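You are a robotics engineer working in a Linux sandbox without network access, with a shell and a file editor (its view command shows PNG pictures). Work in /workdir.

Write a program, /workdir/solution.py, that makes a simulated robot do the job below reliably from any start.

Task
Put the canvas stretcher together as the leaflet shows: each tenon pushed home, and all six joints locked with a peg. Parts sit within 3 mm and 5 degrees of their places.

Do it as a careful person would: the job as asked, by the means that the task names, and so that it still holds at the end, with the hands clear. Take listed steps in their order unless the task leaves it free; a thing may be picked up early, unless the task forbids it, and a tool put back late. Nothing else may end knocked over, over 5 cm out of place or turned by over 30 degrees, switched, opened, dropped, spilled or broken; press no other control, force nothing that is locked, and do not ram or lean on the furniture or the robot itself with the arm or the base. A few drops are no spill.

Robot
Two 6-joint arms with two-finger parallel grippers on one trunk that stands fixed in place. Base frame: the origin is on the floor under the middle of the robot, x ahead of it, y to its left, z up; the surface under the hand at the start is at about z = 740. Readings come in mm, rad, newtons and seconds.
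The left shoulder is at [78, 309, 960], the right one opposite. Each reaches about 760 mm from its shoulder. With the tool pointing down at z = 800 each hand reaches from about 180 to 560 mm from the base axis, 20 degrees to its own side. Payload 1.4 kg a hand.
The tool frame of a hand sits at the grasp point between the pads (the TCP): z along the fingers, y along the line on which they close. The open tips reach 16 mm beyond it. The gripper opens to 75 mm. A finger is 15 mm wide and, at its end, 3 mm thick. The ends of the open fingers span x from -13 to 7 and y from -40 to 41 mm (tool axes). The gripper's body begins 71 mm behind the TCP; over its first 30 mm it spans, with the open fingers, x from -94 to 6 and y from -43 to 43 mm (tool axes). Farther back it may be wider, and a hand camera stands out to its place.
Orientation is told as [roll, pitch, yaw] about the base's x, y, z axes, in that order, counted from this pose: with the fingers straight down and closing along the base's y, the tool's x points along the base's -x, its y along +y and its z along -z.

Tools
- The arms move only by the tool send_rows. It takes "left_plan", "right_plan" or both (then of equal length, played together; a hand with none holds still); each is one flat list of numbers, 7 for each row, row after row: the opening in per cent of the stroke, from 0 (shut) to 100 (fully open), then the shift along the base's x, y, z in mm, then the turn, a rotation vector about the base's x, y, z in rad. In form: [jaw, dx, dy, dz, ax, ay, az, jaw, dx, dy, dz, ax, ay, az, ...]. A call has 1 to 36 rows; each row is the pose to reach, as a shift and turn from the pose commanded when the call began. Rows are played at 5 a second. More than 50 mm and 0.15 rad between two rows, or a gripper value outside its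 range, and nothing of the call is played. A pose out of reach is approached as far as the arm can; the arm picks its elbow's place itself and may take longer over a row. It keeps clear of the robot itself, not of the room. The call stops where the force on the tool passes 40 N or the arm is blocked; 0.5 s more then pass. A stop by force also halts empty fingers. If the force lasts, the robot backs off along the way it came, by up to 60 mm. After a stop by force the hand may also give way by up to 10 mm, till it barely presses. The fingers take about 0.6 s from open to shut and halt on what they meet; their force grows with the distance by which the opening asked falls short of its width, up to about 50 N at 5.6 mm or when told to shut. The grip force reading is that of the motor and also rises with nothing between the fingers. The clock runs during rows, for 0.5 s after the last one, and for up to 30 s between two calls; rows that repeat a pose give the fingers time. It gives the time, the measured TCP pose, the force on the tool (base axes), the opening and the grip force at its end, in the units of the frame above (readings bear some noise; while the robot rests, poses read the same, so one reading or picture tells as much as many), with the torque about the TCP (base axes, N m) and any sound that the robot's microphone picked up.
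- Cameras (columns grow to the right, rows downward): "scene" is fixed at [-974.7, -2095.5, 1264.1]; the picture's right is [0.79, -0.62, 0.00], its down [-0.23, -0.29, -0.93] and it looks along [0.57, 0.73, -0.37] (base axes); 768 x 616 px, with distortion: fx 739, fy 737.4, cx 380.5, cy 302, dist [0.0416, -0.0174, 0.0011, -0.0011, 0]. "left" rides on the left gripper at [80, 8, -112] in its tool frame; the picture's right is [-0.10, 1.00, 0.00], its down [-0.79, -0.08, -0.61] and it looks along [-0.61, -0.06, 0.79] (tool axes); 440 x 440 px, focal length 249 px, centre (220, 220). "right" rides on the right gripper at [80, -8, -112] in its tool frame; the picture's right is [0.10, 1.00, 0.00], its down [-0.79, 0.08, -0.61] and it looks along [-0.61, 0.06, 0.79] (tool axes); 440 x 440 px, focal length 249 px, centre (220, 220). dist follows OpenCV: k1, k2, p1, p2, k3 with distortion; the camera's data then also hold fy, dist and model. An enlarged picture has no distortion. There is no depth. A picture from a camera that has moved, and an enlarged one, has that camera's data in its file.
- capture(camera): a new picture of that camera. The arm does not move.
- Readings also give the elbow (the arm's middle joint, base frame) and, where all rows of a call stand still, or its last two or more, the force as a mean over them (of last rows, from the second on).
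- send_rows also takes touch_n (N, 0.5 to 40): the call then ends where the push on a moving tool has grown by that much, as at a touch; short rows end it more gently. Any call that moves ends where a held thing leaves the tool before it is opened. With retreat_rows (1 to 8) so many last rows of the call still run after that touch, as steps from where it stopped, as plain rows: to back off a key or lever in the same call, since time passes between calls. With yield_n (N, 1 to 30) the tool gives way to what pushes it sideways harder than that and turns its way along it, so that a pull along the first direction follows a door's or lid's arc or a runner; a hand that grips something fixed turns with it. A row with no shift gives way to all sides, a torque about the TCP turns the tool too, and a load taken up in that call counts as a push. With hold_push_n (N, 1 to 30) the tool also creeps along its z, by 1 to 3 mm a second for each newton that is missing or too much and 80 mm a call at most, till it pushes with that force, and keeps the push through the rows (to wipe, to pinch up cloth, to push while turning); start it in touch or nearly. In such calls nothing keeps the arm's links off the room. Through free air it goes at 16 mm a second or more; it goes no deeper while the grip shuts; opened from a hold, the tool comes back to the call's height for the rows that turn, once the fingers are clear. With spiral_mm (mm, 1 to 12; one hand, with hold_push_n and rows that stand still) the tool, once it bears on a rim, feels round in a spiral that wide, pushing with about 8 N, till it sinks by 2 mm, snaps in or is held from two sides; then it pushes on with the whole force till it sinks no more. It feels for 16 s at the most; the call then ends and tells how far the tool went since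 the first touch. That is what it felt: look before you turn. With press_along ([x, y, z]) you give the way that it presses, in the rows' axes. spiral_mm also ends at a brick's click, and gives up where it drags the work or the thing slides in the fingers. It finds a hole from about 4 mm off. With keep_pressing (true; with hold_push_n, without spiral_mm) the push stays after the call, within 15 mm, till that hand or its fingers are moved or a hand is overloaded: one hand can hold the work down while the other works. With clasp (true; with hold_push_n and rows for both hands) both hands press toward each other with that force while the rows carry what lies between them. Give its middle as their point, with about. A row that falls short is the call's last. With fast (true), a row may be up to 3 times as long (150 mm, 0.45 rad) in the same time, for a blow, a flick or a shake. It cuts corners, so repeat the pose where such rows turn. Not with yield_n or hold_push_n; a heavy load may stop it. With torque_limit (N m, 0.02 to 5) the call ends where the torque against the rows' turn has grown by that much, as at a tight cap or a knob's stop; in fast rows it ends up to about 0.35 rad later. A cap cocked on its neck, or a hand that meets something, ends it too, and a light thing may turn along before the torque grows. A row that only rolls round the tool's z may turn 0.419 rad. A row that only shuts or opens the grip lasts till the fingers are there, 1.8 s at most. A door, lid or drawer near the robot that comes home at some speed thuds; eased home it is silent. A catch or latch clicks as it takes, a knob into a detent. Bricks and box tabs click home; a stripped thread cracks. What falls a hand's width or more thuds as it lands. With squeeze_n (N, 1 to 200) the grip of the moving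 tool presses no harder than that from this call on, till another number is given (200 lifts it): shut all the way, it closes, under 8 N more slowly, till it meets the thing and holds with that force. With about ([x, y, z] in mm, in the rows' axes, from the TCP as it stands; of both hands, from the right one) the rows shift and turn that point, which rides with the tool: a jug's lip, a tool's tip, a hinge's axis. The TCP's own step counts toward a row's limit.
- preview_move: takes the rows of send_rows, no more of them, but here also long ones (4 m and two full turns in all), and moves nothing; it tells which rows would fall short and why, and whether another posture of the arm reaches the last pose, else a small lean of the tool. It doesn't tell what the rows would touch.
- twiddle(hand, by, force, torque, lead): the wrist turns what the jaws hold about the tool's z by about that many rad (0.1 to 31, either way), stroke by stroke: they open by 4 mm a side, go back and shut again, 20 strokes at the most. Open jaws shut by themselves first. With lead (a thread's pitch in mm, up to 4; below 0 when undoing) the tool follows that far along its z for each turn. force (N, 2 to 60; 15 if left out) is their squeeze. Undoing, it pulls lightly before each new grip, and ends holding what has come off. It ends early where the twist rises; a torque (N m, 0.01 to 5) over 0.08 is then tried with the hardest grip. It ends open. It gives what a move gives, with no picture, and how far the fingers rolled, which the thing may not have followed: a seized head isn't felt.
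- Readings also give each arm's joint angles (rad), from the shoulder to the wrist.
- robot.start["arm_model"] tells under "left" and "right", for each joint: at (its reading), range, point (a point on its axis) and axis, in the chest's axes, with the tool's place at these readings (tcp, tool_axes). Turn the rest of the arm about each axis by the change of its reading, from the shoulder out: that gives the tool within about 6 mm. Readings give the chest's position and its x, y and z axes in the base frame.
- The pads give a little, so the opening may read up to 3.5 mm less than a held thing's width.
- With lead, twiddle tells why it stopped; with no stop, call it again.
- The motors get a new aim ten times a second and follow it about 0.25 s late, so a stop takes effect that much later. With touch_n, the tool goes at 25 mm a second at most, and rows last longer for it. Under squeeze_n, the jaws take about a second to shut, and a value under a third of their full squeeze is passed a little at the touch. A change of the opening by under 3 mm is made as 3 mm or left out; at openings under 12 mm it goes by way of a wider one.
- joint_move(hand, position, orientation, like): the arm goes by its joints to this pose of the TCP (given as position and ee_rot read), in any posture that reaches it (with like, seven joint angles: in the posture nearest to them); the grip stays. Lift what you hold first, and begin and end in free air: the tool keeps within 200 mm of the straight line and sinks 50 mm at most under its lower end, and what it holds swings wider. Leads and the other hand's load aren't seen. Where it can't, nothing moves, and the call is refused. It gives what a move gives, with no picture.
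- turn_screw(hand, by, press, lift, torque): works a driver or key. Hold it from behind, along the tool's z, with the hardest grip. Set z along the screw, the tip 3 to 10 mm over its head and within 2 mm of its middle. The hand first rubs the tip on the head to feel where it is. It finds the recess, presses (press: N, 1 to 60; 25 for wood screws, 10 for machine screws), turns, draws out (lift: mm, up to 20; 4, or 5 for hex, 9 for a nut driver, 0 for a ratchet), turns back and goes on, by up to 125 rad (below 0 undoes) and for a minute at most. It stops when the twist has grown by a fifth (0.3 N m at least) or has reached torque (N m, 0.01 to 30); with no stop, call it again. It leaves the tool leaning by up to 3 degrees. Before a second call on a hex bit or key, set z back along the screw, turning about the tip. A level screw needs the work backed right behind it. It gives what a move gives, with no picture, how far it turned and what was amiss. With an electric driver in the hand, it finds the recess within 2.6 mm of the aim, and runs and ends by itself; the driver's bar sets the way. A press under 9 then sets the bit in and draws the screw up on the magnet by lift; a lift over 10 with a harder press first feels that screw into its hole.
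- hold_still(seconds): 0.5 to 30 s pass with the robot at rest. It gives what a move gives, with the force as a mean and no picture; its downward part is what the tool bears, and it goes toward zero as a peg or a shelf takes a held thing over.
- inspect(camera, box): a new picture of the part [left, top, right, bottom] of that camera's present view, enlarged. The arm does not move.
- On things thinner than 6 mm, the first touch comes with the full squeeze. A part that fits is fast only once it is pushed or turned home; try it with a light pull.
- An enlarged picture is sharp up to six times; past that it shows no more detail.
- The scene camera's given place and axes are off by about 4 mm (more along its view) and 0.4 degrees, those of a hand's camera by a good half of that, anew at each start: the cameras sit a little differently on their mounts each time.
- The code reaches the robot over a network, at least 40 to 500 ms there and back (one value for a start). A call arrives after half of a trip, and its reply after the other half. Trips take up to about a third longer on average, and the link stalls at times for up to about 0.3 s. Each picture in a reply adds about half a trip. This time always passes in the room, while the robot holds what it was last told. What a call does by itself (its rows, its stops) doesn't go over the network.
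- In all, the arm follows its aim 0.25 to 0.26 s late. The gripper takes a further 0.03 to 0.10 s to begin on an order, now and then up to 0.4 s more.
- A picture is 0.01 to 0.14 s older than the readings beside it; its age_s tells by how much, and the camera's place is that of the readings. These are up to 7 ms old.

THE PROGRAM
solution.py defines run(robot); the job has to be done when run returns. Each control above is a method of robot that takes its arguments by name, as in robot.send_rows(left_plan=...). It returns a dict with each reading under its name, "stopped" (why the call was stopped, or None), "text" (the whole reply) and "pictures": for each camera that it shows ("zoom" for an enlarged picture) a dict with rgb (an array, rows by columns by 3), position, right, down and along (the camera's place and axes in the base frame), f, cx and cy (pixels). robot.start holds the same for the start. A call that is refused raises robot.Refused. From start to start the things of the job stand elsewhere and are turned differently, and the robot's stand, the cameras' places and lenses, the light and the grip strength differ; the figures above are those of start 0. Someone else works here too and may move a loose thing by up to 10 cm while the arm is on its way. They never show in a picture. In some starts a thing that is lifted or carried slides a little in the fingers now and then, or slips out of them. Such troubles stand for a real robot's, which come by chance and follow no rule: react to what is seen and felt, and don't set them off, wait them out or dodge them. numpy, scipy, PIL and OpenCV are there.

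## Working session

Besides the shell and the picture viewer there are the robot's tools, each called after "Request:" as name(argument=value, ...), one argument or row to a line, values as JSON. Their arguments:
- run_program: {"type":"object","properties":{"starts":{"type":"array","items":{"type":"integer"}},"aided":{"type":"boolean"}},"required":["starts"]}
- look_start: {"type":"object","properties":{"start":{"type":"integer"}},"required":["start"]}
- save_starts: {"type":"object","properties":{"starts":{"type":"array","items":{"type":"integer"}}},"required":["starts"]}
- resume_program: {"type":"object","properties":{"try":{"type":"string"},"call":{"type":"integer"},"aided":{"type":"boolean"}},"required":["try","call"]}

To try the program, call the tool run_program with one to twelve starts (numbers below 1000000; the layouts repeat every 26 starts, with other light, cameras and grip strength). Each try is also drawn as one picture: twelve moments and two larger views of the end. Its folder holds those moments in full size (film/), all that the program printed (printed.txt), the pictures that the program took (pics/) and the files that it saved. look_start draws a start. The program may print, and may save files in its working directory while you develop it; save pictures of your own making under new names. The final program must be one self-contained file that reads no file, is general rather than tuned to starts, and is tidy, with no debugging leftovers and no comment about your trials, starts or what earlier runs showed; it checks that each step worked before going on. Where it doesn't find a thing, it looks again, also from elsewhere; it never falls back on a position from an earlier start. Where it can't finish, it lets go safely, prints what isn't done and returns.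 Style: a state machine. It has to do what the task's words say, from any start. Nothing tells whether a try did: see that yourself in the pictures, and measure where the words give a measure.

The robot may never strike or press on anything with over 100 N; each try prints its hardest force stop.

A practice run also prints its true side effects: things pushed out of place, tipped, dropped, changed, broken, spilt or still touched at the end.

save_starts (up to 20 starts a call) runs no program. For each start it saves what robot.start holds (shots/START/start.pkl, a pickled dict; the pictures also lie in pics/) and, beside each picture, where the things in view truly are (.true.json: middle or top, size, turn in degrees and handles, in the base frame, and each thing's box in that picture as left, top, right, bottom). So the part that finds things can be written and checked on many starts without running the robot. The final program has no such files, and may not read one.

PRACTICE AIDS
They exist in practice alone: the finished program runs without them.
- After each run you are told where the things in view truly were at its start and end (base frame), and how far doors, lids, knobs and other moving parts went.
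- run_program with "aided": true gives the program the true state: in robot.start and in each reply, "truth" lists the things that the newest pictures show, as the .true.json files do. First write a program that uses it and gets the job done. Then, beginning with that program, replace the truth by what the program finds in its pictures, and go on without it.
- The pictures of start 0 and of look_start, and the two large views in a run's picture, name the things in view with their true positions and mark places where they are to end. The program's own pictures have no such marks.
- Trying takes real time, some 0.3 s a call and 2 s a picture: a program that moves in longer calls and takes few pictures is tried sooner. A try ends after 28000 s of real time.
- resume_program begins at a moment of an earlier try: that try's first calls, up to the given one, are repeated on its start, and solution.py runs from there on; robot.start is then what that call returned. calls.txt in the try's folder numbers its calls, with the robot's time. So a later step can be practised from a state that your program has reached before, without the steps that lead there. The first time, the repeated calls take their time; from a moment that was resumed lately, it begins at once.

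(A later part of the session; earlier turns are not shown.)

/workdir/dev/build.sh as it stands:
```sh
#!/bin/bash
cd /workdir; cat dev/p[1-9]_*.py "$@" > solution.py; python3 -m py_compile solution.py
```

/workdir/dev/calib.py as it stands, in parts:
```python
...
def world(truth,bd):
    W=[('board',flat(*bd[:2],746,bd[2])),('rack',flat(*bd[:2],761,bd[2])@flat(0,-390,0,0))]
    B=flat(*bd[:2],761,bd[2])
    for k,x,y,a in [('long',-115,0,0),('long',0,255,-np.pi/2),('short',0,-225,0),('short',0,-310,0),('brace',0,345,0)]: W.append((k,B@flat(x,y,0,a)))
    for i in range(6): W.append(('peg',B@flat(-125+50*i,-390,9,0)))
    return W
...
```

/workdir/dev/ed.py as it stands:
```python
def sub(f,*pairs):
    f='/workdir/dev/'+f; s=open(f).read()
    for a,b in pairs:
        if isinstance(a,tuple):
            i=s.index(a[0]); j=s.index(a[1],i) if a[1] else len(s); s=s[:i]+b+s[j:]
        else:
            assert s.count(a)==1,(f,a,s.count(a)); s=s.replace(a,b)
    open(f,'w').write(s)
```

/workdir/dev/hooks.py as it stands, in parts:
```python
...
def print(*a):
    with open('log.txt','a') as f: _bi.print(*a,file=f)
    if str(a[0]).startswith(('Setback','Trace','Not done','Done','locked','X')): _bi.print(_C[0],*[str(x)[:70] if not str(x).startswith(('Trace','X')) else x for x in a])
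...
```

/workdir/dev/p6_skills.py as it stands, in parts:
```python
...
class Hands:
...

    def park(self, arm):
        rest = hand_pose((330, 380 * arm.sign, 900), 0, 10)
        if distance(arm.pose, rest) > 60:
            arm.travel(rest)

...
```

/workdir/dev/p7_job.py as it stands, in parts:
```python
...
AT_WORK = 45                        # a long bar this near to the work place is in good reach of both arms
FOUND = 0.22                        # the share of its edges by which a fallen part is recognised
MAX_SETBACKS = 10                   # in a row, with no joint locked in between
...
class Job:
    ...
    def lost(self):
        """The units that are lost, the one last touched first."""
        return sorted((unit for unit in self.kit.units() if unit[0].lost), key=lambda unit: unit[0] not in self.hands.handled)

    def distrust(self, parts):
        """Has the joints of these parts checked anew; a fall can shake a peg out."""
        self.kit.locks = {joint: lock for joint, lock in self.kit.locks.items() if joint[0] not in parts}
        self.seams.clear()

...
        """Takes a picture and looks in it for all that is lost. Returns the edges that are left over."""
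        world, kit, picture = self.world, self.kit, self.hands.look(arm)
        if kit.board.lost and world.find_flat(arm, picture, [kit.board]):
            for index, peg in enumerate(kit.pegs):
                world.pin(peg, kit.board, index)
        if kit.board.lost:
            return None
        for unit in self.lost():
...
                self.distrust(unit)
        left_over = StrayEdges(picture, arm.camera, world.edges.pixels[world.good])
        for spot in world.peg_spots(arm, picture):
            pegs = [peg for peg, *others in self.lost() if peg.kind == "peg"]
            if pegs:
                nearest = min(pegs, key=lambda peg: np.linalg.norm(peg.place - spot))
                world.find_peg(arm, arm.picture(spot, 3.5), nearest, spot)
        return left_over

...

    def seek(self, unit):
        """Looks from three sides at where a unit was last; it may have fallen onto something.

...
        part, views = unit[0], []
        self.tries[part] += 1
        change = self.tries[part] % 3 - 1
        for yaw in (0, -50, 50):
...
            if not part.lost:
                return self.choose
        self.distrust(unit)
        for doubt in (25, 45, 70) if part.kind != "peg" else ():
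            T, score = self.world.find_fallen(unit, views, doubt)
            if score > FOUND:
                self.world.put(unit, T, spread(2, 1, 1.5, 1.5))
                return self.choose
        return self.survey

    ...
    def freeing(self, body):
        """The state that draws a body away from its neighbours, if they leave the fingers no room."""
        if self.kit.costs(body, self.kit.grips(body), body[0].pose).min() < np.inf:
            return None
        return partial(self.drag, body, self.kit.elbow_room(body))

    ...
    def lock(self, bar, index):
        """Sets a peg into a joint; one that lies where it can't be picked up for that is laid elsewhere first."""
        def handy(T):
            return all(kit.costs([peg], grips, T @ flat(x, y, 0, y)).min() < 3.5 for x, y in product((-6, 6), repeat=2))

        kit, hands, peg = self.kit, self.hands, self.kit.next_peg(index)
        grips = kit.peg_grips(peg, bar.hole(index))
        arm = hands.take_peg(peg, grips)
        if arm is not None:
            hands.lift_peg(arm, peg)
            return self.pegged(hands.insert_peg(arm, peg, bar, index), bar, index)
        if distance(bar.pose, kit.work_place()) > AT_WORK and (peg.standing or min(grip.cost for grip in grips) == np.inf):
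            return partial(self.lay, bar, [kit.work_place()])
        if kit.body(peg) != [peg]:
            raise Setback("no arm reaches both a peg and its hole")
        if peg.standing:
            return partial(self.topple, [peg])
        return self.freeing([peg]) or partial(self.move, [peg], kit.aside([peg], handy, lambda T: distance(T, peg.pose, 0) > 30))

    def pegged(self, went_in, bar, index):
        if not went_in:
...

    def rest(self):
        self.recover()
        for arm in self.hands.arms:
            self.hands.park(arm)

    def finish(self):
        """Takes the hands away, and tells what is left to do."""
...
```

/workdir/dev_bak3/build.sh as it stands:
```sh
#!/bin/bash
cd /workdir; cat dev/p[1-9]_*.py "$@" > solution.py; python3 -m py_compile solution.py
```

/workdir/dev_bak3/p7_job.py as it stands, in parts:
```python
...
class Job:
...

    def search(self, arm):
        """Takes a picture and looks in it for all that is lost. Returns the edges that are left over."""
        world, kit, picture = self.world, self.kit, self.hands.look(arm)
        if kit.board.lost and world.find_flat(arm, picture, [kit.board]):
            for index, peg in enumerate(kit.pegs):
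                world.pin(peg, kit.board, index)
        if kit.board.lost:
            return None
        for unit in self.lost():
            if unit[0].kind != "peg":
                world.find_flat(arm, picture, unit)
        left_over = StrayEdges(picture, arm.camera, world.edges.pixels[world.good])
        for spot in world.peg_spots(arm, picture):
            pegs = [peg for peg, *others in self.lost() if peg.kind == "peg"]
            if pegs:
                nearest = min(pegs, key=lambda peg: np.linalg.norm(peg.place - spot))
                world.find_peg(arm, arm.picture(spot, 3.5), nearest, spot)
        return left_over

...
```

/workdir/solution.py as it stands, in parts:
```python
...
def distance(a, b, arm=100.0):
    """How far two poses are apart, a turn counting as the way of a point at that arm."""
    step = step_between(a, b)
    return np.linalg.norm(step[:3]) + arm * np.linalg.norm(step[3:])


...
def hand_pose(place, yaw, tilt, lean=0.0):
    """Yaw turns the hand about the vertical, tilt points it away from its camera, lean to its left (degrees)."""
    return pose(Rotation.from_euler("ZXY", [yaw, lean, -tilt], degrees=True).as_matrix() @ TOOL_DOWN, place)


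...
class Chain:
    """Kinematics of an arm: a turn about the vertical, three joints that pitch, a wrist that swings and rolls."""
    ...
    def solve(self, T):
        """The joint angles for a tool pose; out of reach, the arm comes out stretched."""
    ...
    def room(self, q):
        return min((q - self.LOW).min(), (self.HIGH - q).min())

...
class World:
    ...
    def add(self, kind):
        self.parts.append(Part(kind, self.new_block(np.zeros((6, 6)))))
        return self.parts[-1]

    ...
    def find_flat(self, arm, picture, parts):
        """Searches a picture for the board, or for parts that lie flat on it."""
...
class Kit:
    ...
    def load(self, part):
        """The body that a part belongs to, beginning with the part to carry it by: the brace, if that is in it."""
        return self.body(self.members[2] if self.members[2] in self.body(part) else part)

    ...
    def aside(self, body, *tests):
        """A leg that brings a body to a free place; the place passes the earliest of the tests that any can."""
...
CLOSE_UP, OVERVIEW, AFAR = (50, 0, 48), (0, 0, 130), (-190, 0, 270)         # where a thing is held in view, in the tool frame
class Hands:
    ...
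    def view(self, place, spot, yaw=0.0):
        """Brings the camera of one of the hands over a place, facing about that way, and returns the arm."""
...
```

Request:
run_program(
  starts=[11,13,15,17],
  aided=true,
)

```text
start 11: the program ran to its end; ended at 660 s after 258 calls; force stops 0; side effects: none; picture: runs/037_start11/film.png
truly, at the start (base frame, mm): long stretcher bar middle [453.0, 41.0, 761.0], turned -90.0 degrees; long stretcher bar middle [568.0, 296.0, 761.0], turned -180.0 degrees; short stretcher bar middle [569.0, -184.0, 761.0], turned -90.0 degrees; short stretcher bar middle [569.0, -269.0, 761.0], turned -90.0 degrees; narrow cross brace middle [568.0, 386.0, 761.0], turned -90.0 degrees; locking peg middle [444.0, -349.0, 768.0], turned -90.0 degrees; locking peg middle [494.0, -349.0, 768.0], turned -90.0 degrees; locking peg middle [544.0, -349.0, 768.0], turned -90.0 degrees; locking peg middle [594.0, -349.0, 768.0], turned -90.0 degrees; locking peg middle [644.0, -349.0, 768.0], turned -90.0 degrees; locking peg middle [694.0, -349.0, 768.0], turned -90.0 degrees
truly, at the end (base frame, mm): long stretcher bar middle [450.0, 40.0, 761.0], turned 90.0 degrees; long stretcher bar middle [568.0, 296.0, 761.0], turned -180.0 degrees; short stretcher bar middle [578.0, 24.0, 761.0], turned -167.0 degrees; short stretcher bar middle [617.0, 83.0, 761.0], turned 26.0 degrees; narrow cross brace middle [530.0, 2.0, 761.0], turned -180.0 degrees; locking peg middle [444.0, -349.0, 768.0], turned -90.0 degrees; locking peg middle [494.0, -349.0, 768.0], turned -90.0 degrees; locking peg middle [544.0, -349.0, 768.0], turned -90.0 degrees; locking peg middle [594.0, -349.0, 768.0], turned -90.0 degrees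; locking peg middle [644.0, -349.0, 768.0], turned -90.0 degrees; locking peg middle [694.0, -349.0, 768.0], turned -90.0 degrees; stretcher work board middle [568.0, 41.0, 755.0], turned -90.0 degrees
.235
46 X  state br5 [433.3 45.0 779.5 | -3.5 0.1 101.5] ([433.6, 46.2, 779.0], -170.0, 0, [770.0, 788.0])
66 X  state br5 [522.1 6.6 761.0 | 0.0 -0.0 91.5] ([522.7, 7.1, 761.0], -180.0, 0, [752.0, 770.0])
66 X drop s3 along L1 [455.4 81.7 761.0 | 0.0 -0.0 -91.7]
89 X fallen2 truth ([463.7, 66.1, 779.0], -4.0, 0, [770.0, 788.0])
89 X   est 25 [462.9 63.5 779.7 | 1.2 0.3 -92.6] 0.329
89 X  state s3 [462.9 63.5 779.7 | 1.2 0.3 -92.6] ([463.7, 66.1, 779.0], -4.0, 0, [770.0, 788.0])
91 X  state s3 [462.6 64.1 779.5 | 1.3 -0.1 -92.9] ([463.8, 65.9, 779.0], -4.0, 0, [770.0, 788.0])
110 X  state s3 [600.7 87.0 761.0 | -0.0 -0.0 -58.9] ([602.0, 87.1, 761.0], 30.0, 0, [752.0, 770.0])
110 X drop s4 edge br5 [411.5 -61.2 761.0 | 0.0 -0.0 -93.1]
132 X fallen3 truth ([375.0, -73.3, 755.0], 2.0, 18, [740.0, 769.0])
132 X   est 25 [377.4 -76.5 756.0 | 20.9 0.1 -86.9] 0.276
132 X  state s4 [377.4 -76.5 756.0 | 20.9 0.1 -86.9] ([375.0, -73.3, 755.0], 2.0, 18, [740.0, 769.0])
146 X fallen4 truth ([372.5, -73.4, 749.0], 1.0, 0, [740.0, 758.0])
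146 X   est 25 [375.0 -76.7 749.8 | -1.6 -0.1 -87.3] 0.235
146 X  state s4 [375.0 -76.7 749.8 | -1.6 -0.1 -87.3] ([372.5, -73.4, 749.0], 1.0, 0, [740.0, 758.0])
162 X fallen5 truth ([364.3, -73.0, 749.0], 2.0, 0, [740.0, 758.0])
162 X   est 25 [366.3 -76.2 750.9 | 1.3 0.2 -87.1] 0.325
162 X  state s4 [366.3 -76.2 750.9 | 1.3 0.2 -87.1] ([364.3, -73.0, 749.0], 2.0, 0, [740.0, 758.0])
181 X  state s4 [482.5 -151.5 761.0 | -0.0 -0.0 -178.8] ([479.3, -149.6, 761.0], -90.0, 0, [752.0, 770.0])
181 X drop L1 along s4 [510.5 -115.5 761.0 | -0.0 -0.0 -179.2]
202 X fallen6 truth ([500.5, -93.6, 772.0], 180.0, 6, [747.0, 797.0])
202 X   est 25 [502.9 -94.2 771.8 | -2.5 6.0 -179.0] 0.494
202 X  state L1 [502.9 -94.2 771.8 | -2.5 6.0 -179.0] ([500.5, -93.6, 772.0], 180.0, 6, [747.0, 797.0])
204 X  state L1 [502.7 -94.3 773.3 | -0.4 5.6 -179.1] ([500.3, -93.6, 772.0], 180.0, 6, [747.0, 797.0])
224 X  state L1 [441.3 44.8 761.0 | 0.0 -0.0 91.0] ([441.6, 48.1, 761.0], 90.0, 0, [752.0, 770.0])
224 X drop s4 along br5 [532.9 24.1 761.0 | -0.0 -0.0 97.3]
246 X fallen7 truth ([547.3, 33.5, 774.0], -173.0, 29, [750.0, 797.0])
246 X   est 25 [547.1 32.7 772.5 | 30.9 -1.7 96.2] 0.280
246 X  state s4 [547.1 32.7 772.5 | 30.9 -1.7 96.2] ([547.3, 33.5, 774.0], -173.0, 29, [750.0, 797.0])
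257 X  state s4 [570.2 32.7 761.0 | 0.0 0.0 103.9] ([569.0, 32.5, 761.0], -167.0, 0, [752.0, 770.0])
258 Not done: 6 joints have no peg pressed home, and 6 of them are not kno

start 13: the program ran to its end; ended at 781 s after 285 calls; force stops 0; side effects: none; picture: runs/037_start13/film.png
truly, at the start (base frame, mm): long stretcher bar middle [454.0, 39.0, 761.0], turned -91.0 degrees; long stretcher bar middle [574.0, 292.0, 761.0], turned 179.0 degrees; short stretcher bar middle [564.0, -188.0, 761.0], turned -91.0 degrees; short stretcher bar middle [562.0, -273.0, 761.0], turned -91.0 degrees; narrow cross brace middle [576.0, 382.0, 761.0], turned -91.0 degrees; locking peg middle [536.0, -353.0, 768.0], turned -91.0 degrees; locking peg middle [586.0, -354.0, 768.0], turned -91.0 degrees; locking peg middle [636.0, -355.0, 768.0], turned -91.0 degrees; locking peg middle [686.0, -356.0, 768.0], turned -91.0 degrees
truly, at the end (base frame, mm): long stretcher bar middle [435.0, 3.0, 761.0], turned -91.0 degrees; long stretcher bar middle [481.0, -18.0, 761.0], turned 87.0 degrees; short stretcher bar middle [578.0, -189.0, 761.0], turned -93.0 degrees; short stretcher bar middle [583.0, -24.0, 761.0], turned -10.0 degrees; narrow cross brace middle [570.0, 156.0, 761.0], turned 59.0 degrees; locking peg middle [436.0, -351.0, 768.0], turned -91.0 degrees; locking peg middle [486.0, -352.0, 768.0], turned -91.0 degrees; locking peg middle [536.0, -353.0, 768.0], turned -91.0 degrees; locking peg middle [586.0, -354.0, 768.0], turned -91.0 degrees; locking peg middle [636.0, -355.0, 768.0], turned -91.0 degrees; locking peg middle [686.0, -356.0, 768.0], turned -91.0 degrees
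-100.0, 5, [752.0, 798.0])
88 X   est 25 [565.1 -116.4 775.0 | 1.3 -5.1 -99.4] 0.426
88 X  state L1 [565.1 -116.4 775.0 | 1.3 -5.1 -99.4] ([564.1, -117.1, 775.0], -100.0, 5, [752.0, 798.0])
107 X  state L1 [451.8 4.8 761.0 | -0.0 0.0 -91.1] ([451.1, 4.0, 761.0], -92.0, 0, [752.0, 770.0])
107 X drop L2 along br5 [495.0 -23.9 761.0 | 0.0 0.0 94.1]
130 X fallen3 truth ([499.6, -19.6, 777.0], 91.0, 22, [752.0, 802.0])
130 X   est 25 [500.2 -19.8 777.2 | -23.6 3.5 92.0] 0.527
130 X  state L2 [500.2 -19.8 777.2 | -23.6 3.5 92.0] ([499.6, -19.6, 777.0], 91.0, 22, [752.0, 802.0])
132 X  state L2 [499.8 -19.8 777.5 | -22.0 3.7 91.8] ([499.7, -19.4, 777.0], 91.0, 22, [752.0, 802.0])
146 X fallen4 truth ([466.6, -15.0, 761.0], 85.0, 0, [752.0, 770.0])
146 X   est 25 [508.8 -3.8 776.1 | -33.7 -0.6 85.8] 0.340
146 X  state L2 [508.8 -3.8 776.1 | -33.7 -0.6 85.8] ([466.6, -15.0, 761.0], 85.0, 0, [752.0, 770.0])
151 X  state L2 [468.1 -16.6 761.0 | -0.0 0.0 85.4] ([466.8, -14.8, 761.0], 85.0, 0, [752.0, 770.0])
166 X fallen5 truth ([437.7, 8.2, 761.0], -92.0, 0, [752.0, 770.0])
166 X   est 25 [430.8 6.3 770.9 | -0.7 -3.7 -94.5] 0.437
166 X  state L1 [430.8 6.3 770.9 | -0.7 -3.7 -94.5] ([437.7, 8.2, 761.0], -92.0, 0, [752.0, 770.0])
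174 X  state L1 [434.1 6.6 767.5 | 0.8 -2.5 -93.1] ([437.3, 8.2, 761.0], -92.0, 0, [752.0, 770.0])
187 X  state L1 [437.4 7.5 761.0 | 0.0 -0.0 -90.9] ([437.0, 9.0, 761.0], -91.0, 0, [752.0, 770.0])
197 X  state br5 [540.9 3.9 761.0 | -0.0 0.0 -93.3] ([541.0, 5.5, 761.0], 176.0, 0, [752.0, 770.0])
197 X drop s3 along br5 [566.4 -8.2 761.0 | 0.0 -0.0 75.6]
221 X fallen6 truth ([579.9, -17.0, 769.0], -9.0, 27, [752.0, 786.0])
221 X   est 25 [581.0 -17.3 769.4 | 26.2 0.2 81.7] 0.401
221 X  state s3 [581.0 -17.3 769.4 | 26.2 0.2 81.7] ([579.9, -17.0, 769.0], -9.0, 27, [752.0, 786.0])
231 X  state s3 [584.5 -17.5 761.0 | 0.0 -0.0 80.4] ([583.7, -18.1, 761.0], -10.0, 0, [752.0, 770.0])
242 X  state br5 [535.9 4.4 761.0 | -0.0 -0.0 -93.6] ([535.1, 5.1, 761.0], 176.0, 0, [752.0, 770.0])
242 X drop br5 cross s4 [495.7 -136.4 761.0 | 0.0 0.0 147.4]
264 X fallen7 truth ([507.6, -132.5, 779.0], 57.0, 0, [770.0, 788.0])
264 X   est 25 [509.4 -133.4 779.9 | -3.7 -0.1 148.2] 0.275
264 X  state br5 [509.4 -133.4 779.9 | -3.7 -0.1 148.2] ([507.6, -132.5, 779.0], 57.0, 0, [770.0, 788.0])
284 X  state br5 [571.0 161.4 761.0 | 0.0 0.0 149.8] ([572.1, 162.9, 761.0], 59.0, 0, [752.0, 770.0])
285 Not done: 6 joints have no peg pressed home, and 6 of them are not kno

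start 15: the program ran to its end; ended at 406 s after 157 calls; force stops 0; side effects: none; picture: runs/037_start15/film.png
truly, at the start (base frame, mm): long stretcher bar middle [450.0, 40.0, 761.0], turned -92.0 degrees; long stretcher bar middle [573.0, 291.0, 761.0], turned 178.0 degrees; short stretcher bar middle [558.0, -189.0, 761.0], turned -92.0 degrees; short stretcher bar middle [555.0, -274.0, 761.0], turned -92.0 degrees; narrow cross brace middle [576.0, 381.0, 761.0], turned -92.0 degrees; locking peg middle [428.0, -350.0, 768.0], turned -92.0 degrees; locking peg middle [478.0, -351.0, 768.0], turned -92.0 degrees; locking peg middle [528.0, -353.0, 768.0], turned -92.0 degrees; locking peg middle [578.0, -355.0, 768.0], turned -92.0 degrees; locking peg middle [628.0, -356.0, 768.0], turned -92.0 degrees; locking peg middle [677.0, -358.0, 768.0], turned -92.0 degrees
truly, at the end (base frame, mm): long stretcher bar middle [475.0, 40.0, 761.0], turned -95.0 degrees; long stretcher bar middle [574.0, 291.0, 761.0], turned 178.0 degrees; short stretcher bar middle [562.0, -312.0, 761.0], turned -92.0 degrees; short stretcher bar middle [555.0, -271.0, 761.0], turned -92.0 degrees; narrow cross brace middle [554.0, 54.0, 770.0], turned 132.0 degrees; locking peg middle [428.0, -350.0, 768.0], turned -92.0 degrees; locking peg middle [478.0, -351.0, 768.0], turned -92.0 degrees; locking peg middle [528.0, -353.0, 768.0], turned -92.0 degrees; locking peg middle [578.0, -355.0, 768.0], turned -92.0 degrees; locking peg middle [628.0, -356.0, 768.0], turned -92.0 degrees; locking peg middle [677.0, -358.0, 768.0], turned -92.0 degrees
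14 X drag from [446.9 33.1 761.0 | 0.0 -0.0 -92.4]
24 X  state L1 [471.4 33.2 761.0 | 0.0 -0.0 -95.6] ([471.3, 31.7, 761.0], -95.0, 0, [752.0, 770.0])
24 X drop br5 cross L1 [526.2 43.3 761.0 | 0.0 0.0 146.7]
46 X fallen1 truth ([523.7, 60.0, 774.0], -126.0, 10, [747.0, 801.0])
46 X   est 25 [523.7 62.3 773.8 | 2.6 -8.6 142.7] 0.309
46 X  state br5 [523.7 62.3 773.8 | 2.6 -8.6 142.7] ([523.7, 60.0, 774.0], -126.0, 10, [747.0, 801.0])
66 X  state br5 [521.5 -12.4 761.0 | 0.0 0.0 87.6] ([522.8, -13.3, 761.0], 178.0, 0, [752.0, 770.0])
66 X drop br5 cross L1 [534.6 39.4 761.0 | 0.0 -0.0 38.4]
87 X  state br5 [555.1 39.9 761.0 | 0.0 0.0 46.1] ([552.3, 47.5, 770.0], 132.0, 9, [749.0, 792.0])
87 X drop s4 along s3 [569.9 -302.6 761.0 | -0.0 -0.0 -178.2]
109 X fallen2 truth ([552.5, -281.4, 761.0], -92.0, 0, [752.0, 770.0])
109 X   est 25 [555.4 -318.0 771.3 | -35.0 0.3 177.2] 0.331
109 X  state s4 [555.4 -318.0 771.3 | -35.0 0.3 177.2] ([559.5, -317.4, 770.0], -92.0, 33, [752.0, 789.0])
111 X  state s4 [555.0 -317.9 771.8 | -31.6 -0.4 177.2] ([559.5, -317.3, 770.0], -92.0, 33, [752.0, 789.0])
127 X fallen3 truth ([559.6, -322.8, 769.0], -92.0, 28, [752.0, 786.0])
127 X   est 25 [555.6 -323.6 772.3 | -30.9 0.9 177.3] 0.195
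127 X  state s4 [555.6 -323.6 772.3 | -30.9 0.9 177.3] ([559.6, -322.8, 769.0], -92.0, 28, [752.0, 786.0])
141 X fallen4 truth ([559.2, -323.1, 769.0], -92.0, 27, [752.0, 786.0])
141 X   est 25 [555.0 -323.6 771.1 | -24.9 0.8 177.1] 0.281
141 X  state s4 [555.0 -323.6 771.1 | -24.9 0.8 177.1] ([559.2, -323.1, 769.0], -92.0, 27, [752.0, 786.0])
151 X  state s4 [554.9 -322.1 761.0 | 0.0 0.0 177.5] ([558.8, -321.4, 761.0], -92.0, 0, [752.0, 770.0])
151 Setback: no room to shift the short bar
151 X  state s4 [554.9 -322.1 761.0 | 0.0 0.0 177.5] ([558.8, -321.4, 761.0], -92.0, 0, [752.0, 770.0])
151 Setback: no room to shift the short bar
151 X  state s4 [554.9 -322.1 761.0 | 0.0 0.0 177.5] ([558.8, -321.4, 761.0], -92.0, 0, [752.0, 770.0])
151 X drop br5 along s4 [576.4 -337.5 761.0 | -0.0 -0.0 -12.7]
155 Setback: the brace is not where it was
157 Not done: 6 joints have no peg pressed home, and 6 of them are not kno

start 17: the program ran to its end; ended at 801 s after 294 calls; force stops 0; side effects: none; picture: runs/037_start17/film.png
truly, at the start (base frame, mm): long stretcher bar middle [446.0, 27.0, 761.0], turned -90.0 degrees; long stretcher bar middle [561.0, 282.0, 761.0], turned -180.0 degrees; short stretcher bar middle [561.0, -198.0, 761.0], turned -90.0 degrees; short stretcher bar middle [561.0, -283.0, 761.0], turned -90.0 degrees; narrow cross brace middle [561.0, 372.0, 761.0], turned -90.0 degrees; locking peg middle [436.0, -363.0, 768.0], turned -90.0 degrees; locking peg middle [486.0, -363.0, 768.0], turned -90.0 degrees; locking peg middle [536.0, -363.0, 768.0], turned -90.0 degrees; locking peg middle [586.0, -363.0, 768.0], turned -90.0 degrees; locking peg middle [636.0, -363.0, 768.0], turned -90.0 degrees; locking peg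 middle [686.0, -363.0, 768.0], turned -90.0 degrees
truly, at the end (base frame, mm): long stretcher bar middle [553.0, -237.0, 761.0], turned 180.0 degrees; long stretcher bar middle [521.0, -14.0, 761.0], turned 90.0 degrees; short stretcher bar middle [351.0, 46.0, 765.0], turned 92.0 degrees; short stretcher bar middle [441.0, -11.0, 761.0], turned 0.0 degrees; narrow cross brace middle [561.0, 372.0, 761.0], turned -90.0 degrees; locking peg middle [436.0, -363.0, 768.0], turned -90.0 degrees; locking peg middle [486.0, -363.0, 768.0], turned -90.0 degrees; locking peg middle [536.0, -363.0, 768.0], turned -90.0 degrees; locking peg middle [586.0, -363.0, 768.0], turned -90.0 degrees; locking peg middle [636.0, -363.0, 768.0], turned -90.0 degrees; locking peg middle [686.0, -363.0, 768.0], turned -90.0 degrees

73 X  state L2 [382.0 101.2 749.8 | -0.9 0.0 91.5] ([382.8, 102.8, 749.0], 91.0, 0, [740.0, 758.0])
87 X fallen4 truth ([379.5, 103.6, 749.0], 91.0, 0, [740.0, 758.0])
87 X   est 25 [379.6 101.9 750.2 | -1.6 -0.1 91.7] 0.426
87 X  state L2 [379.6 101.9 750.2 | -1.6 -0.1 91.7] ([379.5, 103.6, 749.0], 91.0, 0, [740.0, 758.0])
101 X fallen5 truth ([374.2, 102.5, 749.0], 91.0, 0, [740.0, 758.0])
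101 X   est 25 [374.5 101.7 749.6 | -0.4 0.1 91.4] 0.488
101 X  state L2 [374.5 101.7 749.6 | -0.4 0.1 91.4] ([374.2, 102.5, 749.0], 91.0, 0, [740.0, 758.0])
115 X fallen6 truth ([369.0, 102.7, 749.0], 90.0, 0, [740.0, 758.0])
115 X   est 25 [369.3 101.2 749.8 | -0.5 -0.1 90.4] 0.577
115 X  state L2 [369.3 101.2 749.8 | -0.5 -0.1 90.4] ([369.0, 102.7, 749.0], 90.0, 0, [740.0, 758.0])
135 X  state L2 [525.0 -8.7 761.0 | 0.0 -0.0 90.2] ([526.4, -7.6, 761.0], 90.0, 0, [752.0, 770.0])
135 X drop s4 along L2 [485.6 4.1 761.0 | -0.0 0.0 -95.4]
158 X fallen7 truth ([489.8, 3.8, 779.0], -8.0, 0, [770.0, 788.0])
158 X   est 25 [489.9 3.4 779.5 | -0.2 0.3 -97.2] 0.264
158 X  state s4 [489.9 3.4 779.5 | -0.2 0.3 -97.2] ([489.8, 3.8, 779.0], -8.0, 0, [770.0, 788.0])
178 X  state s4 [606.8 112.8 761.0 | -0.0 0.0 -59.5] ([607.6, 113.1, 761.0], 30.0, 0, [752.0, 770.0])
178 X drop L1 along s3 [550.2 -241.0 761.0 | 0.0 0.0 -178.3]
196 X  state L1 [560.5 -232.4 761.0 | 0.0 0.0 -180.0] ([559.3, -231.3, 761.0], 180.0, 0, [752.0, 770.0])
206 X  state s3 [567.9 -283.1 761.0 | 0.0 -0.0 -177.2] ([567.0, -281.7, 761.0], -87.0, 0, [752.0, 770.0])
216 X  state s3 [568.9 -290.7 761.0 | 0.0 0.0 -174.1] ([566.7, -289.6, 761.0], -84.0, 0, [752.0, 770.0])
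216 X drop s3 cross s4 [614.3 39.3 761.0 | 0.0 0.0 -150.4]
239 X fallen8 truth ([603.3, 28.2, 779.0], -60.0, 0, [770.0, 788.0])
239 X   est 25 [603.4 26.0 779.6 | -0.5 0.2 -150.1] 0.313
239 X  state s3 [603.4 26.0 779.6 | -0.5 0.2 -150.1] ([603.3, 28.2, 779.0], -60.0, 0, [770.0, 788.0])
258 X  state s3 [447.0 -6.9 761.0 | -0.0 0.0 -89.7] ([447.2, -4.6, 761.0], 0.0, 0, [752.0, 770.0])
258 X drop s4 cross s3 [419.9 0.6 761.0 | 0.0 0.0 0.5]
285 X fallen9 truth ([447.1, -5.2, 761.0], 0.0, 0, [752.0, 770.0])
285 X   est 25 [383.5 33.4 784.0 | -20.0 -13.8 0.5] 0.095
285 X   est 45 [358.6 33.7 780.2 | -25.3 -12.8 1.4] 0.113
285 X   est 70 [488.1 -8.9 816.7 | -42.0 19.6 -71.5] 0.189
285 X  state s4 [488.1 -8.9 816.7 | -42.0 19.6 -71.5] ([447.1, -5.2, 761.0], 0.0, 0, [752.0, 770.0])
294 Not done: 6 joints have no peg pressed home, and 6 of them are not kno
```

```bash
cd /workdir && python3 - <<'E'
import sys; sys.path.insert(0,'dev')
from ed import sub
sub('p7_job.py',
('FOUND = 0.18 ','FOUND = 0.22 '),
('''    def search(self, arm):
        """Takes a picture and looks in it for all that is lost. Returns the edges that are left over."""''',
'''    def search(self, arm, not_flat=None):
        """Takes a picture and looks in it for all that is lost. Returns the edges that are left over."""'''),
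('''            if unit[0].kind != "peg" and world.find_flat(arm, picture, unit):''',
'''            if unit[0].kind != "peg" and unit[0] is not not_flat and world.find_flat(arm, picture, unit):'''),
(('''    def seek(self, unit):''','''        self.distrust(unit)
        for doubt'''),'''    def seek(self, unit):
        """Looks from three sides at where a unit was last; it may have fallen onto something.

        A unit that is lost again and again may only seem to lie flat, so that every third search doesn't take it to."""
        part, views = unit[0], []
        self.tries[part] += 1
        change = self.tries[part] % 3 - 1
        for yaw in (0, -50, 50):
            arm = self.hands.view(part.place, np.add(OVERVIEW, (40 * change, 0, 0)), yaw + 15 * change)
            views.append(self.search(arm, part if change < 0 else None))
            if not part.lost:
                return self.choose
'''))
E
dev/build.sh; python3 dev/lint.py; cat dev/lint.py | head -30; wc -l solution.py; awk 'length>125' solution.py | wc -l;  awk 'length>120' solution.py | wc -l
```

```text
undefined set()
used once []
attrs? ['Refused', '_replace', 'as_matrix', 'as_rotvec', 'capture', 'choice', 'default_rng', 'from_euler', 'from_matrix', 'hold', 'query', 'send_rows', 'stop']
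long [] lines 1887
import ast,sys,builtins,re
src=open('/workdir/solution.py').read(); t=ast.parse(src)
defined=set(dir(builtins))
for n in ast.walk(t):
    if isinstance(n,(ast.FunctionDef,ast.ClassDef)): defined.add(n.name)
    elif isinstance(n,ast.Name) and isinstance(n.ctx,ast.Store): defined.add(n.id)
    elif isinstance(n,ast.arg): defined.add(n.arg)
    elif isinstance(n,ast.alias): defined.add((n.asname or n.name).split('.')[0])
    elif isinstance(n,ast.ExceptHandler) and n.name: defined.add(n.name)
print('undefined',{n.id for n in ast.walk(t) if isinstance(n,ast.Name) and n.id not in defined})
words=re.findall(r'\w+',src); from collections import Counter; c=Counter(words)
print('used once',[d for d in defined-set(dir(builtins)) if c[d]==1])
attrs={n.attr for n in ast.walk(t) if isinstance(n,ast.Attribute) and isinstance(n.ctx,ast.Load)}
st={n.attr for n in ast.walk(t) if isinstance(n,ast.Attribute) and isinstance(n.ctx,ast.Store)}
print('attrs?',sorted(a for a in attrs-st-defined if not any(hasattr(m,a) for m in (__import__('numpy'),__import__('cv2'),__import__('numpy').ndarray,list,str,dict,__import__('numpy').linalg))))
print('long',[i+1 for i,l in enumerate(src.splitlines()) if len(l)>130], 'lines',len(src.splitlines()))
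1887 solution.py
8
30
```

View /workdir/start0/pics/000_scene.png

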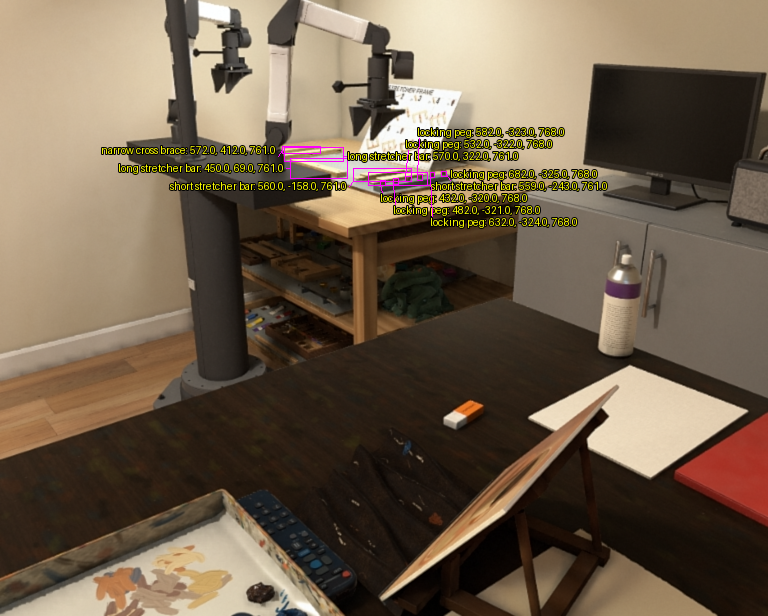

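View /workdir/runs/036_start1/film.png

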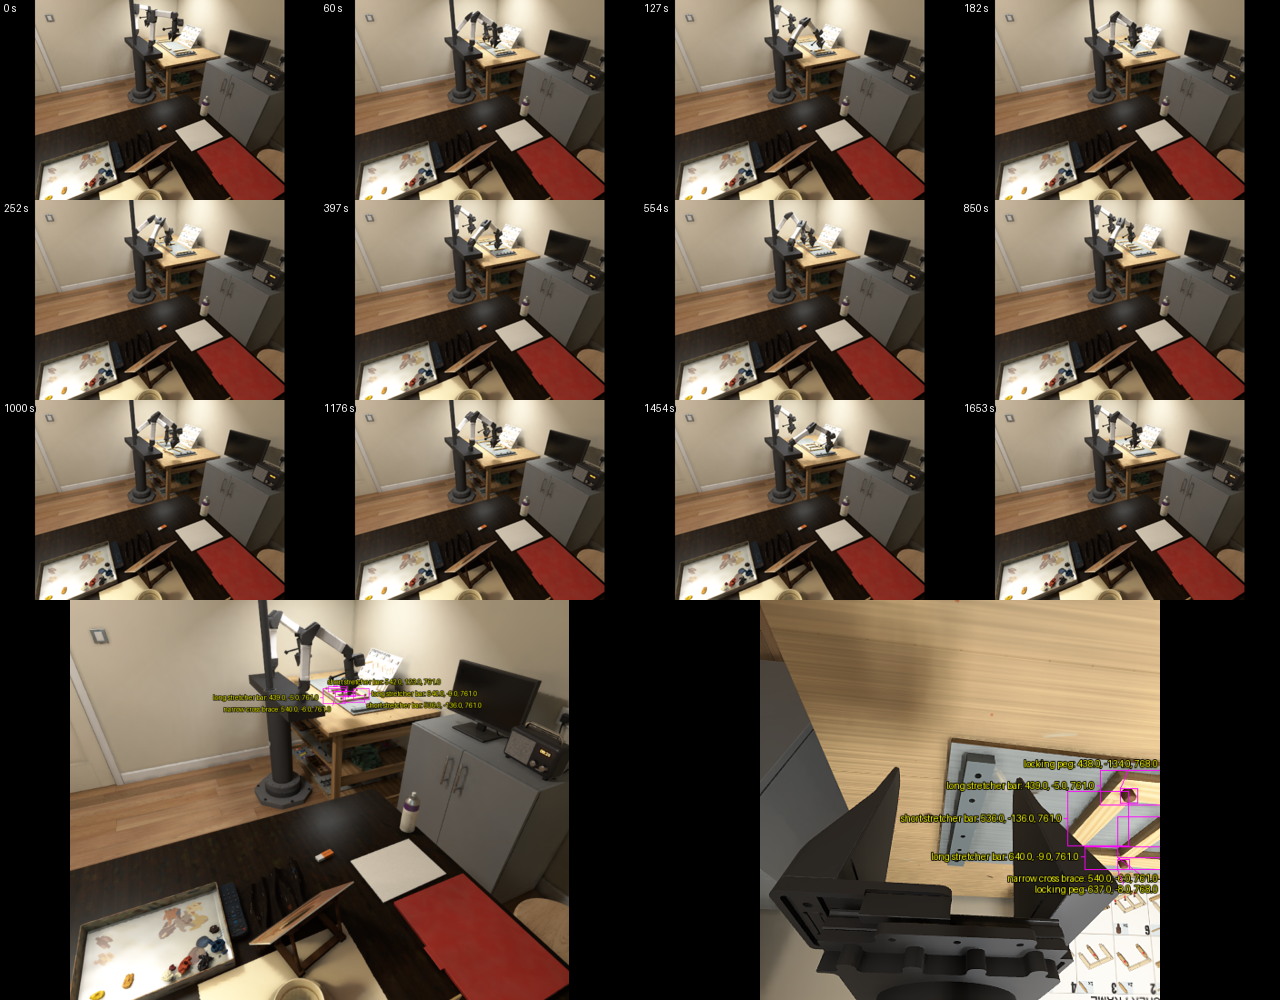

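```bash
cd /workdir && python3 - <<'E'
import sys; sys.path.insert(0,'dev')
from ed import sub
sub('p7_job.py',
('''A unit that is lost again and again may only seem to lie flat, so that every third search doesn't take it to.''',
 '''What gets lost again and again may only seem to lie flat, so every third search does without that guess.'''),
('''            self.hands.park(arm)

    def finish''','''            self.hands.park(arm, -45 * arm.sign)

    def finish'''),
('''    def rest(self):
''','''    def rest(self):
        """Takes both hands to their sides, facing the work."""
'''),
('''        return self.freeing([peg]) or partial(self.move, [peg], kit.aside([peg], handy, lambda T: distance(T, peg.pose, 0) > 30))
''','''        return self.freeing([peg]) or partial(
            self.move, [peg], kit.aside([peg], handy, lambda T: distance(T, peg.pose, 0) > 30))
'''))
sub('p6_skills.py',('''    def park(self, arm):
        rest = hand_pose((330, 380 * arm.sign, 900), 0, 10)''','''    def park(self, arm, yaw=0):
        rest = hand_pose((330, 380 * arm.sign, 900), yaw, 10)'''))
E
dev/build.sh; awk 'length>122 {print NR": "$0}' solution.py; python3 - <<'E'
import pickle,glob,sys
sys.path.insert(0,'/workdir')
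import solution as S, numpy as np
f=sorted(glob.glob('/workdir/shots/*/start.pkl'))[0]
st=pickle.load(open(f,'rb'))
for side,s in (('left',1),('right',-1)):
    c=S.Chain(st,side); q=c.solve(S.hand_pose((330,380*s,900),-45*s,10)); print(side,q.round(2),c.room(q))
E
```

```text
704:             places, cov = view.best_places(view.wood(), footprint, range(0, 180 if len(parts) == 1 else 360, 6)), spread(8, 3)
725:                   if np.linalg.norm(np.cross(hole + 10 * UP - spot, ray)) < 18 * np.linalg.norm(ray) for height in (0, 6, 12)]
740:             (apply(T, shape.points), shape.runs @ T[:3, :3].T, (shape.faces @ T[:3, :3].T).round()) for shape, T in pieces)))
936:         hidden += [apply(inverse(self.camera) @ other.pose, hull) for hull in finger_hulls(other.gap) + [HAND_BODY, camera]]
964:     """The pose at which shut fingers hold down a long bar that lies at T, beside a mortise; None if that is off the bar."""
992:     rims += [(-64, gap / 2 + 8, z) for z in (-36, -50)] + [(x, 30, -96 - 1.3 * (x - 100)) for x in (80, 90, 100, 110, 121)]
1035:         links += [(base, self.peg_in(base, i)) for base in self.longs + [self.board] for i in range(len(base.shape.holes))]
1115:         for corners in ([], [pose(b[:3, :3], a[:3, 3])], [pose(a[:3, :3], b[:3, 3])], [inward, pose(b[:3, :3], inward[:3, 3])]):
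1197:         return min(((self.costs([peg], [grip], T)[0] + abs(yaw) / 200, T) for yaw, T in poses.items()), key=lambda item: item[0])
1218: CLOSE_UP, OVERVIEW, AFAR = (50, 0, 48), (0, 0, 130), (-190, 0, 270)         # where a thing is held in view, in the tool frame
1580:         cost, index = min((kit.upright(peg, grip, kit.board.hole(i))[0], i) for i in range(6) if not kit.peg_in(kit.board, i))
1626:         return sorted((unit for unit in self.kit.units() if unit[0].lost), key=lambda unit: unit[0] not in self.hands.handled)
1774:         return self.clearing(body, goals[0]) or self.freeing(body) or partial(self.move, body, self.kit.route(body, goals))
1824:         if distance(bar.pose, kit.work_place()) > AT_WORK and (peg.standing or min(grip.cost for grip in grips) == np.inf):
left [0.24 0.08 2.04 0.93 0.15 1.02] 0.6041243282985207
right [-0.24  0.08  2.04  0.93 -0.15 -1.02] 0.6042468434122859
```

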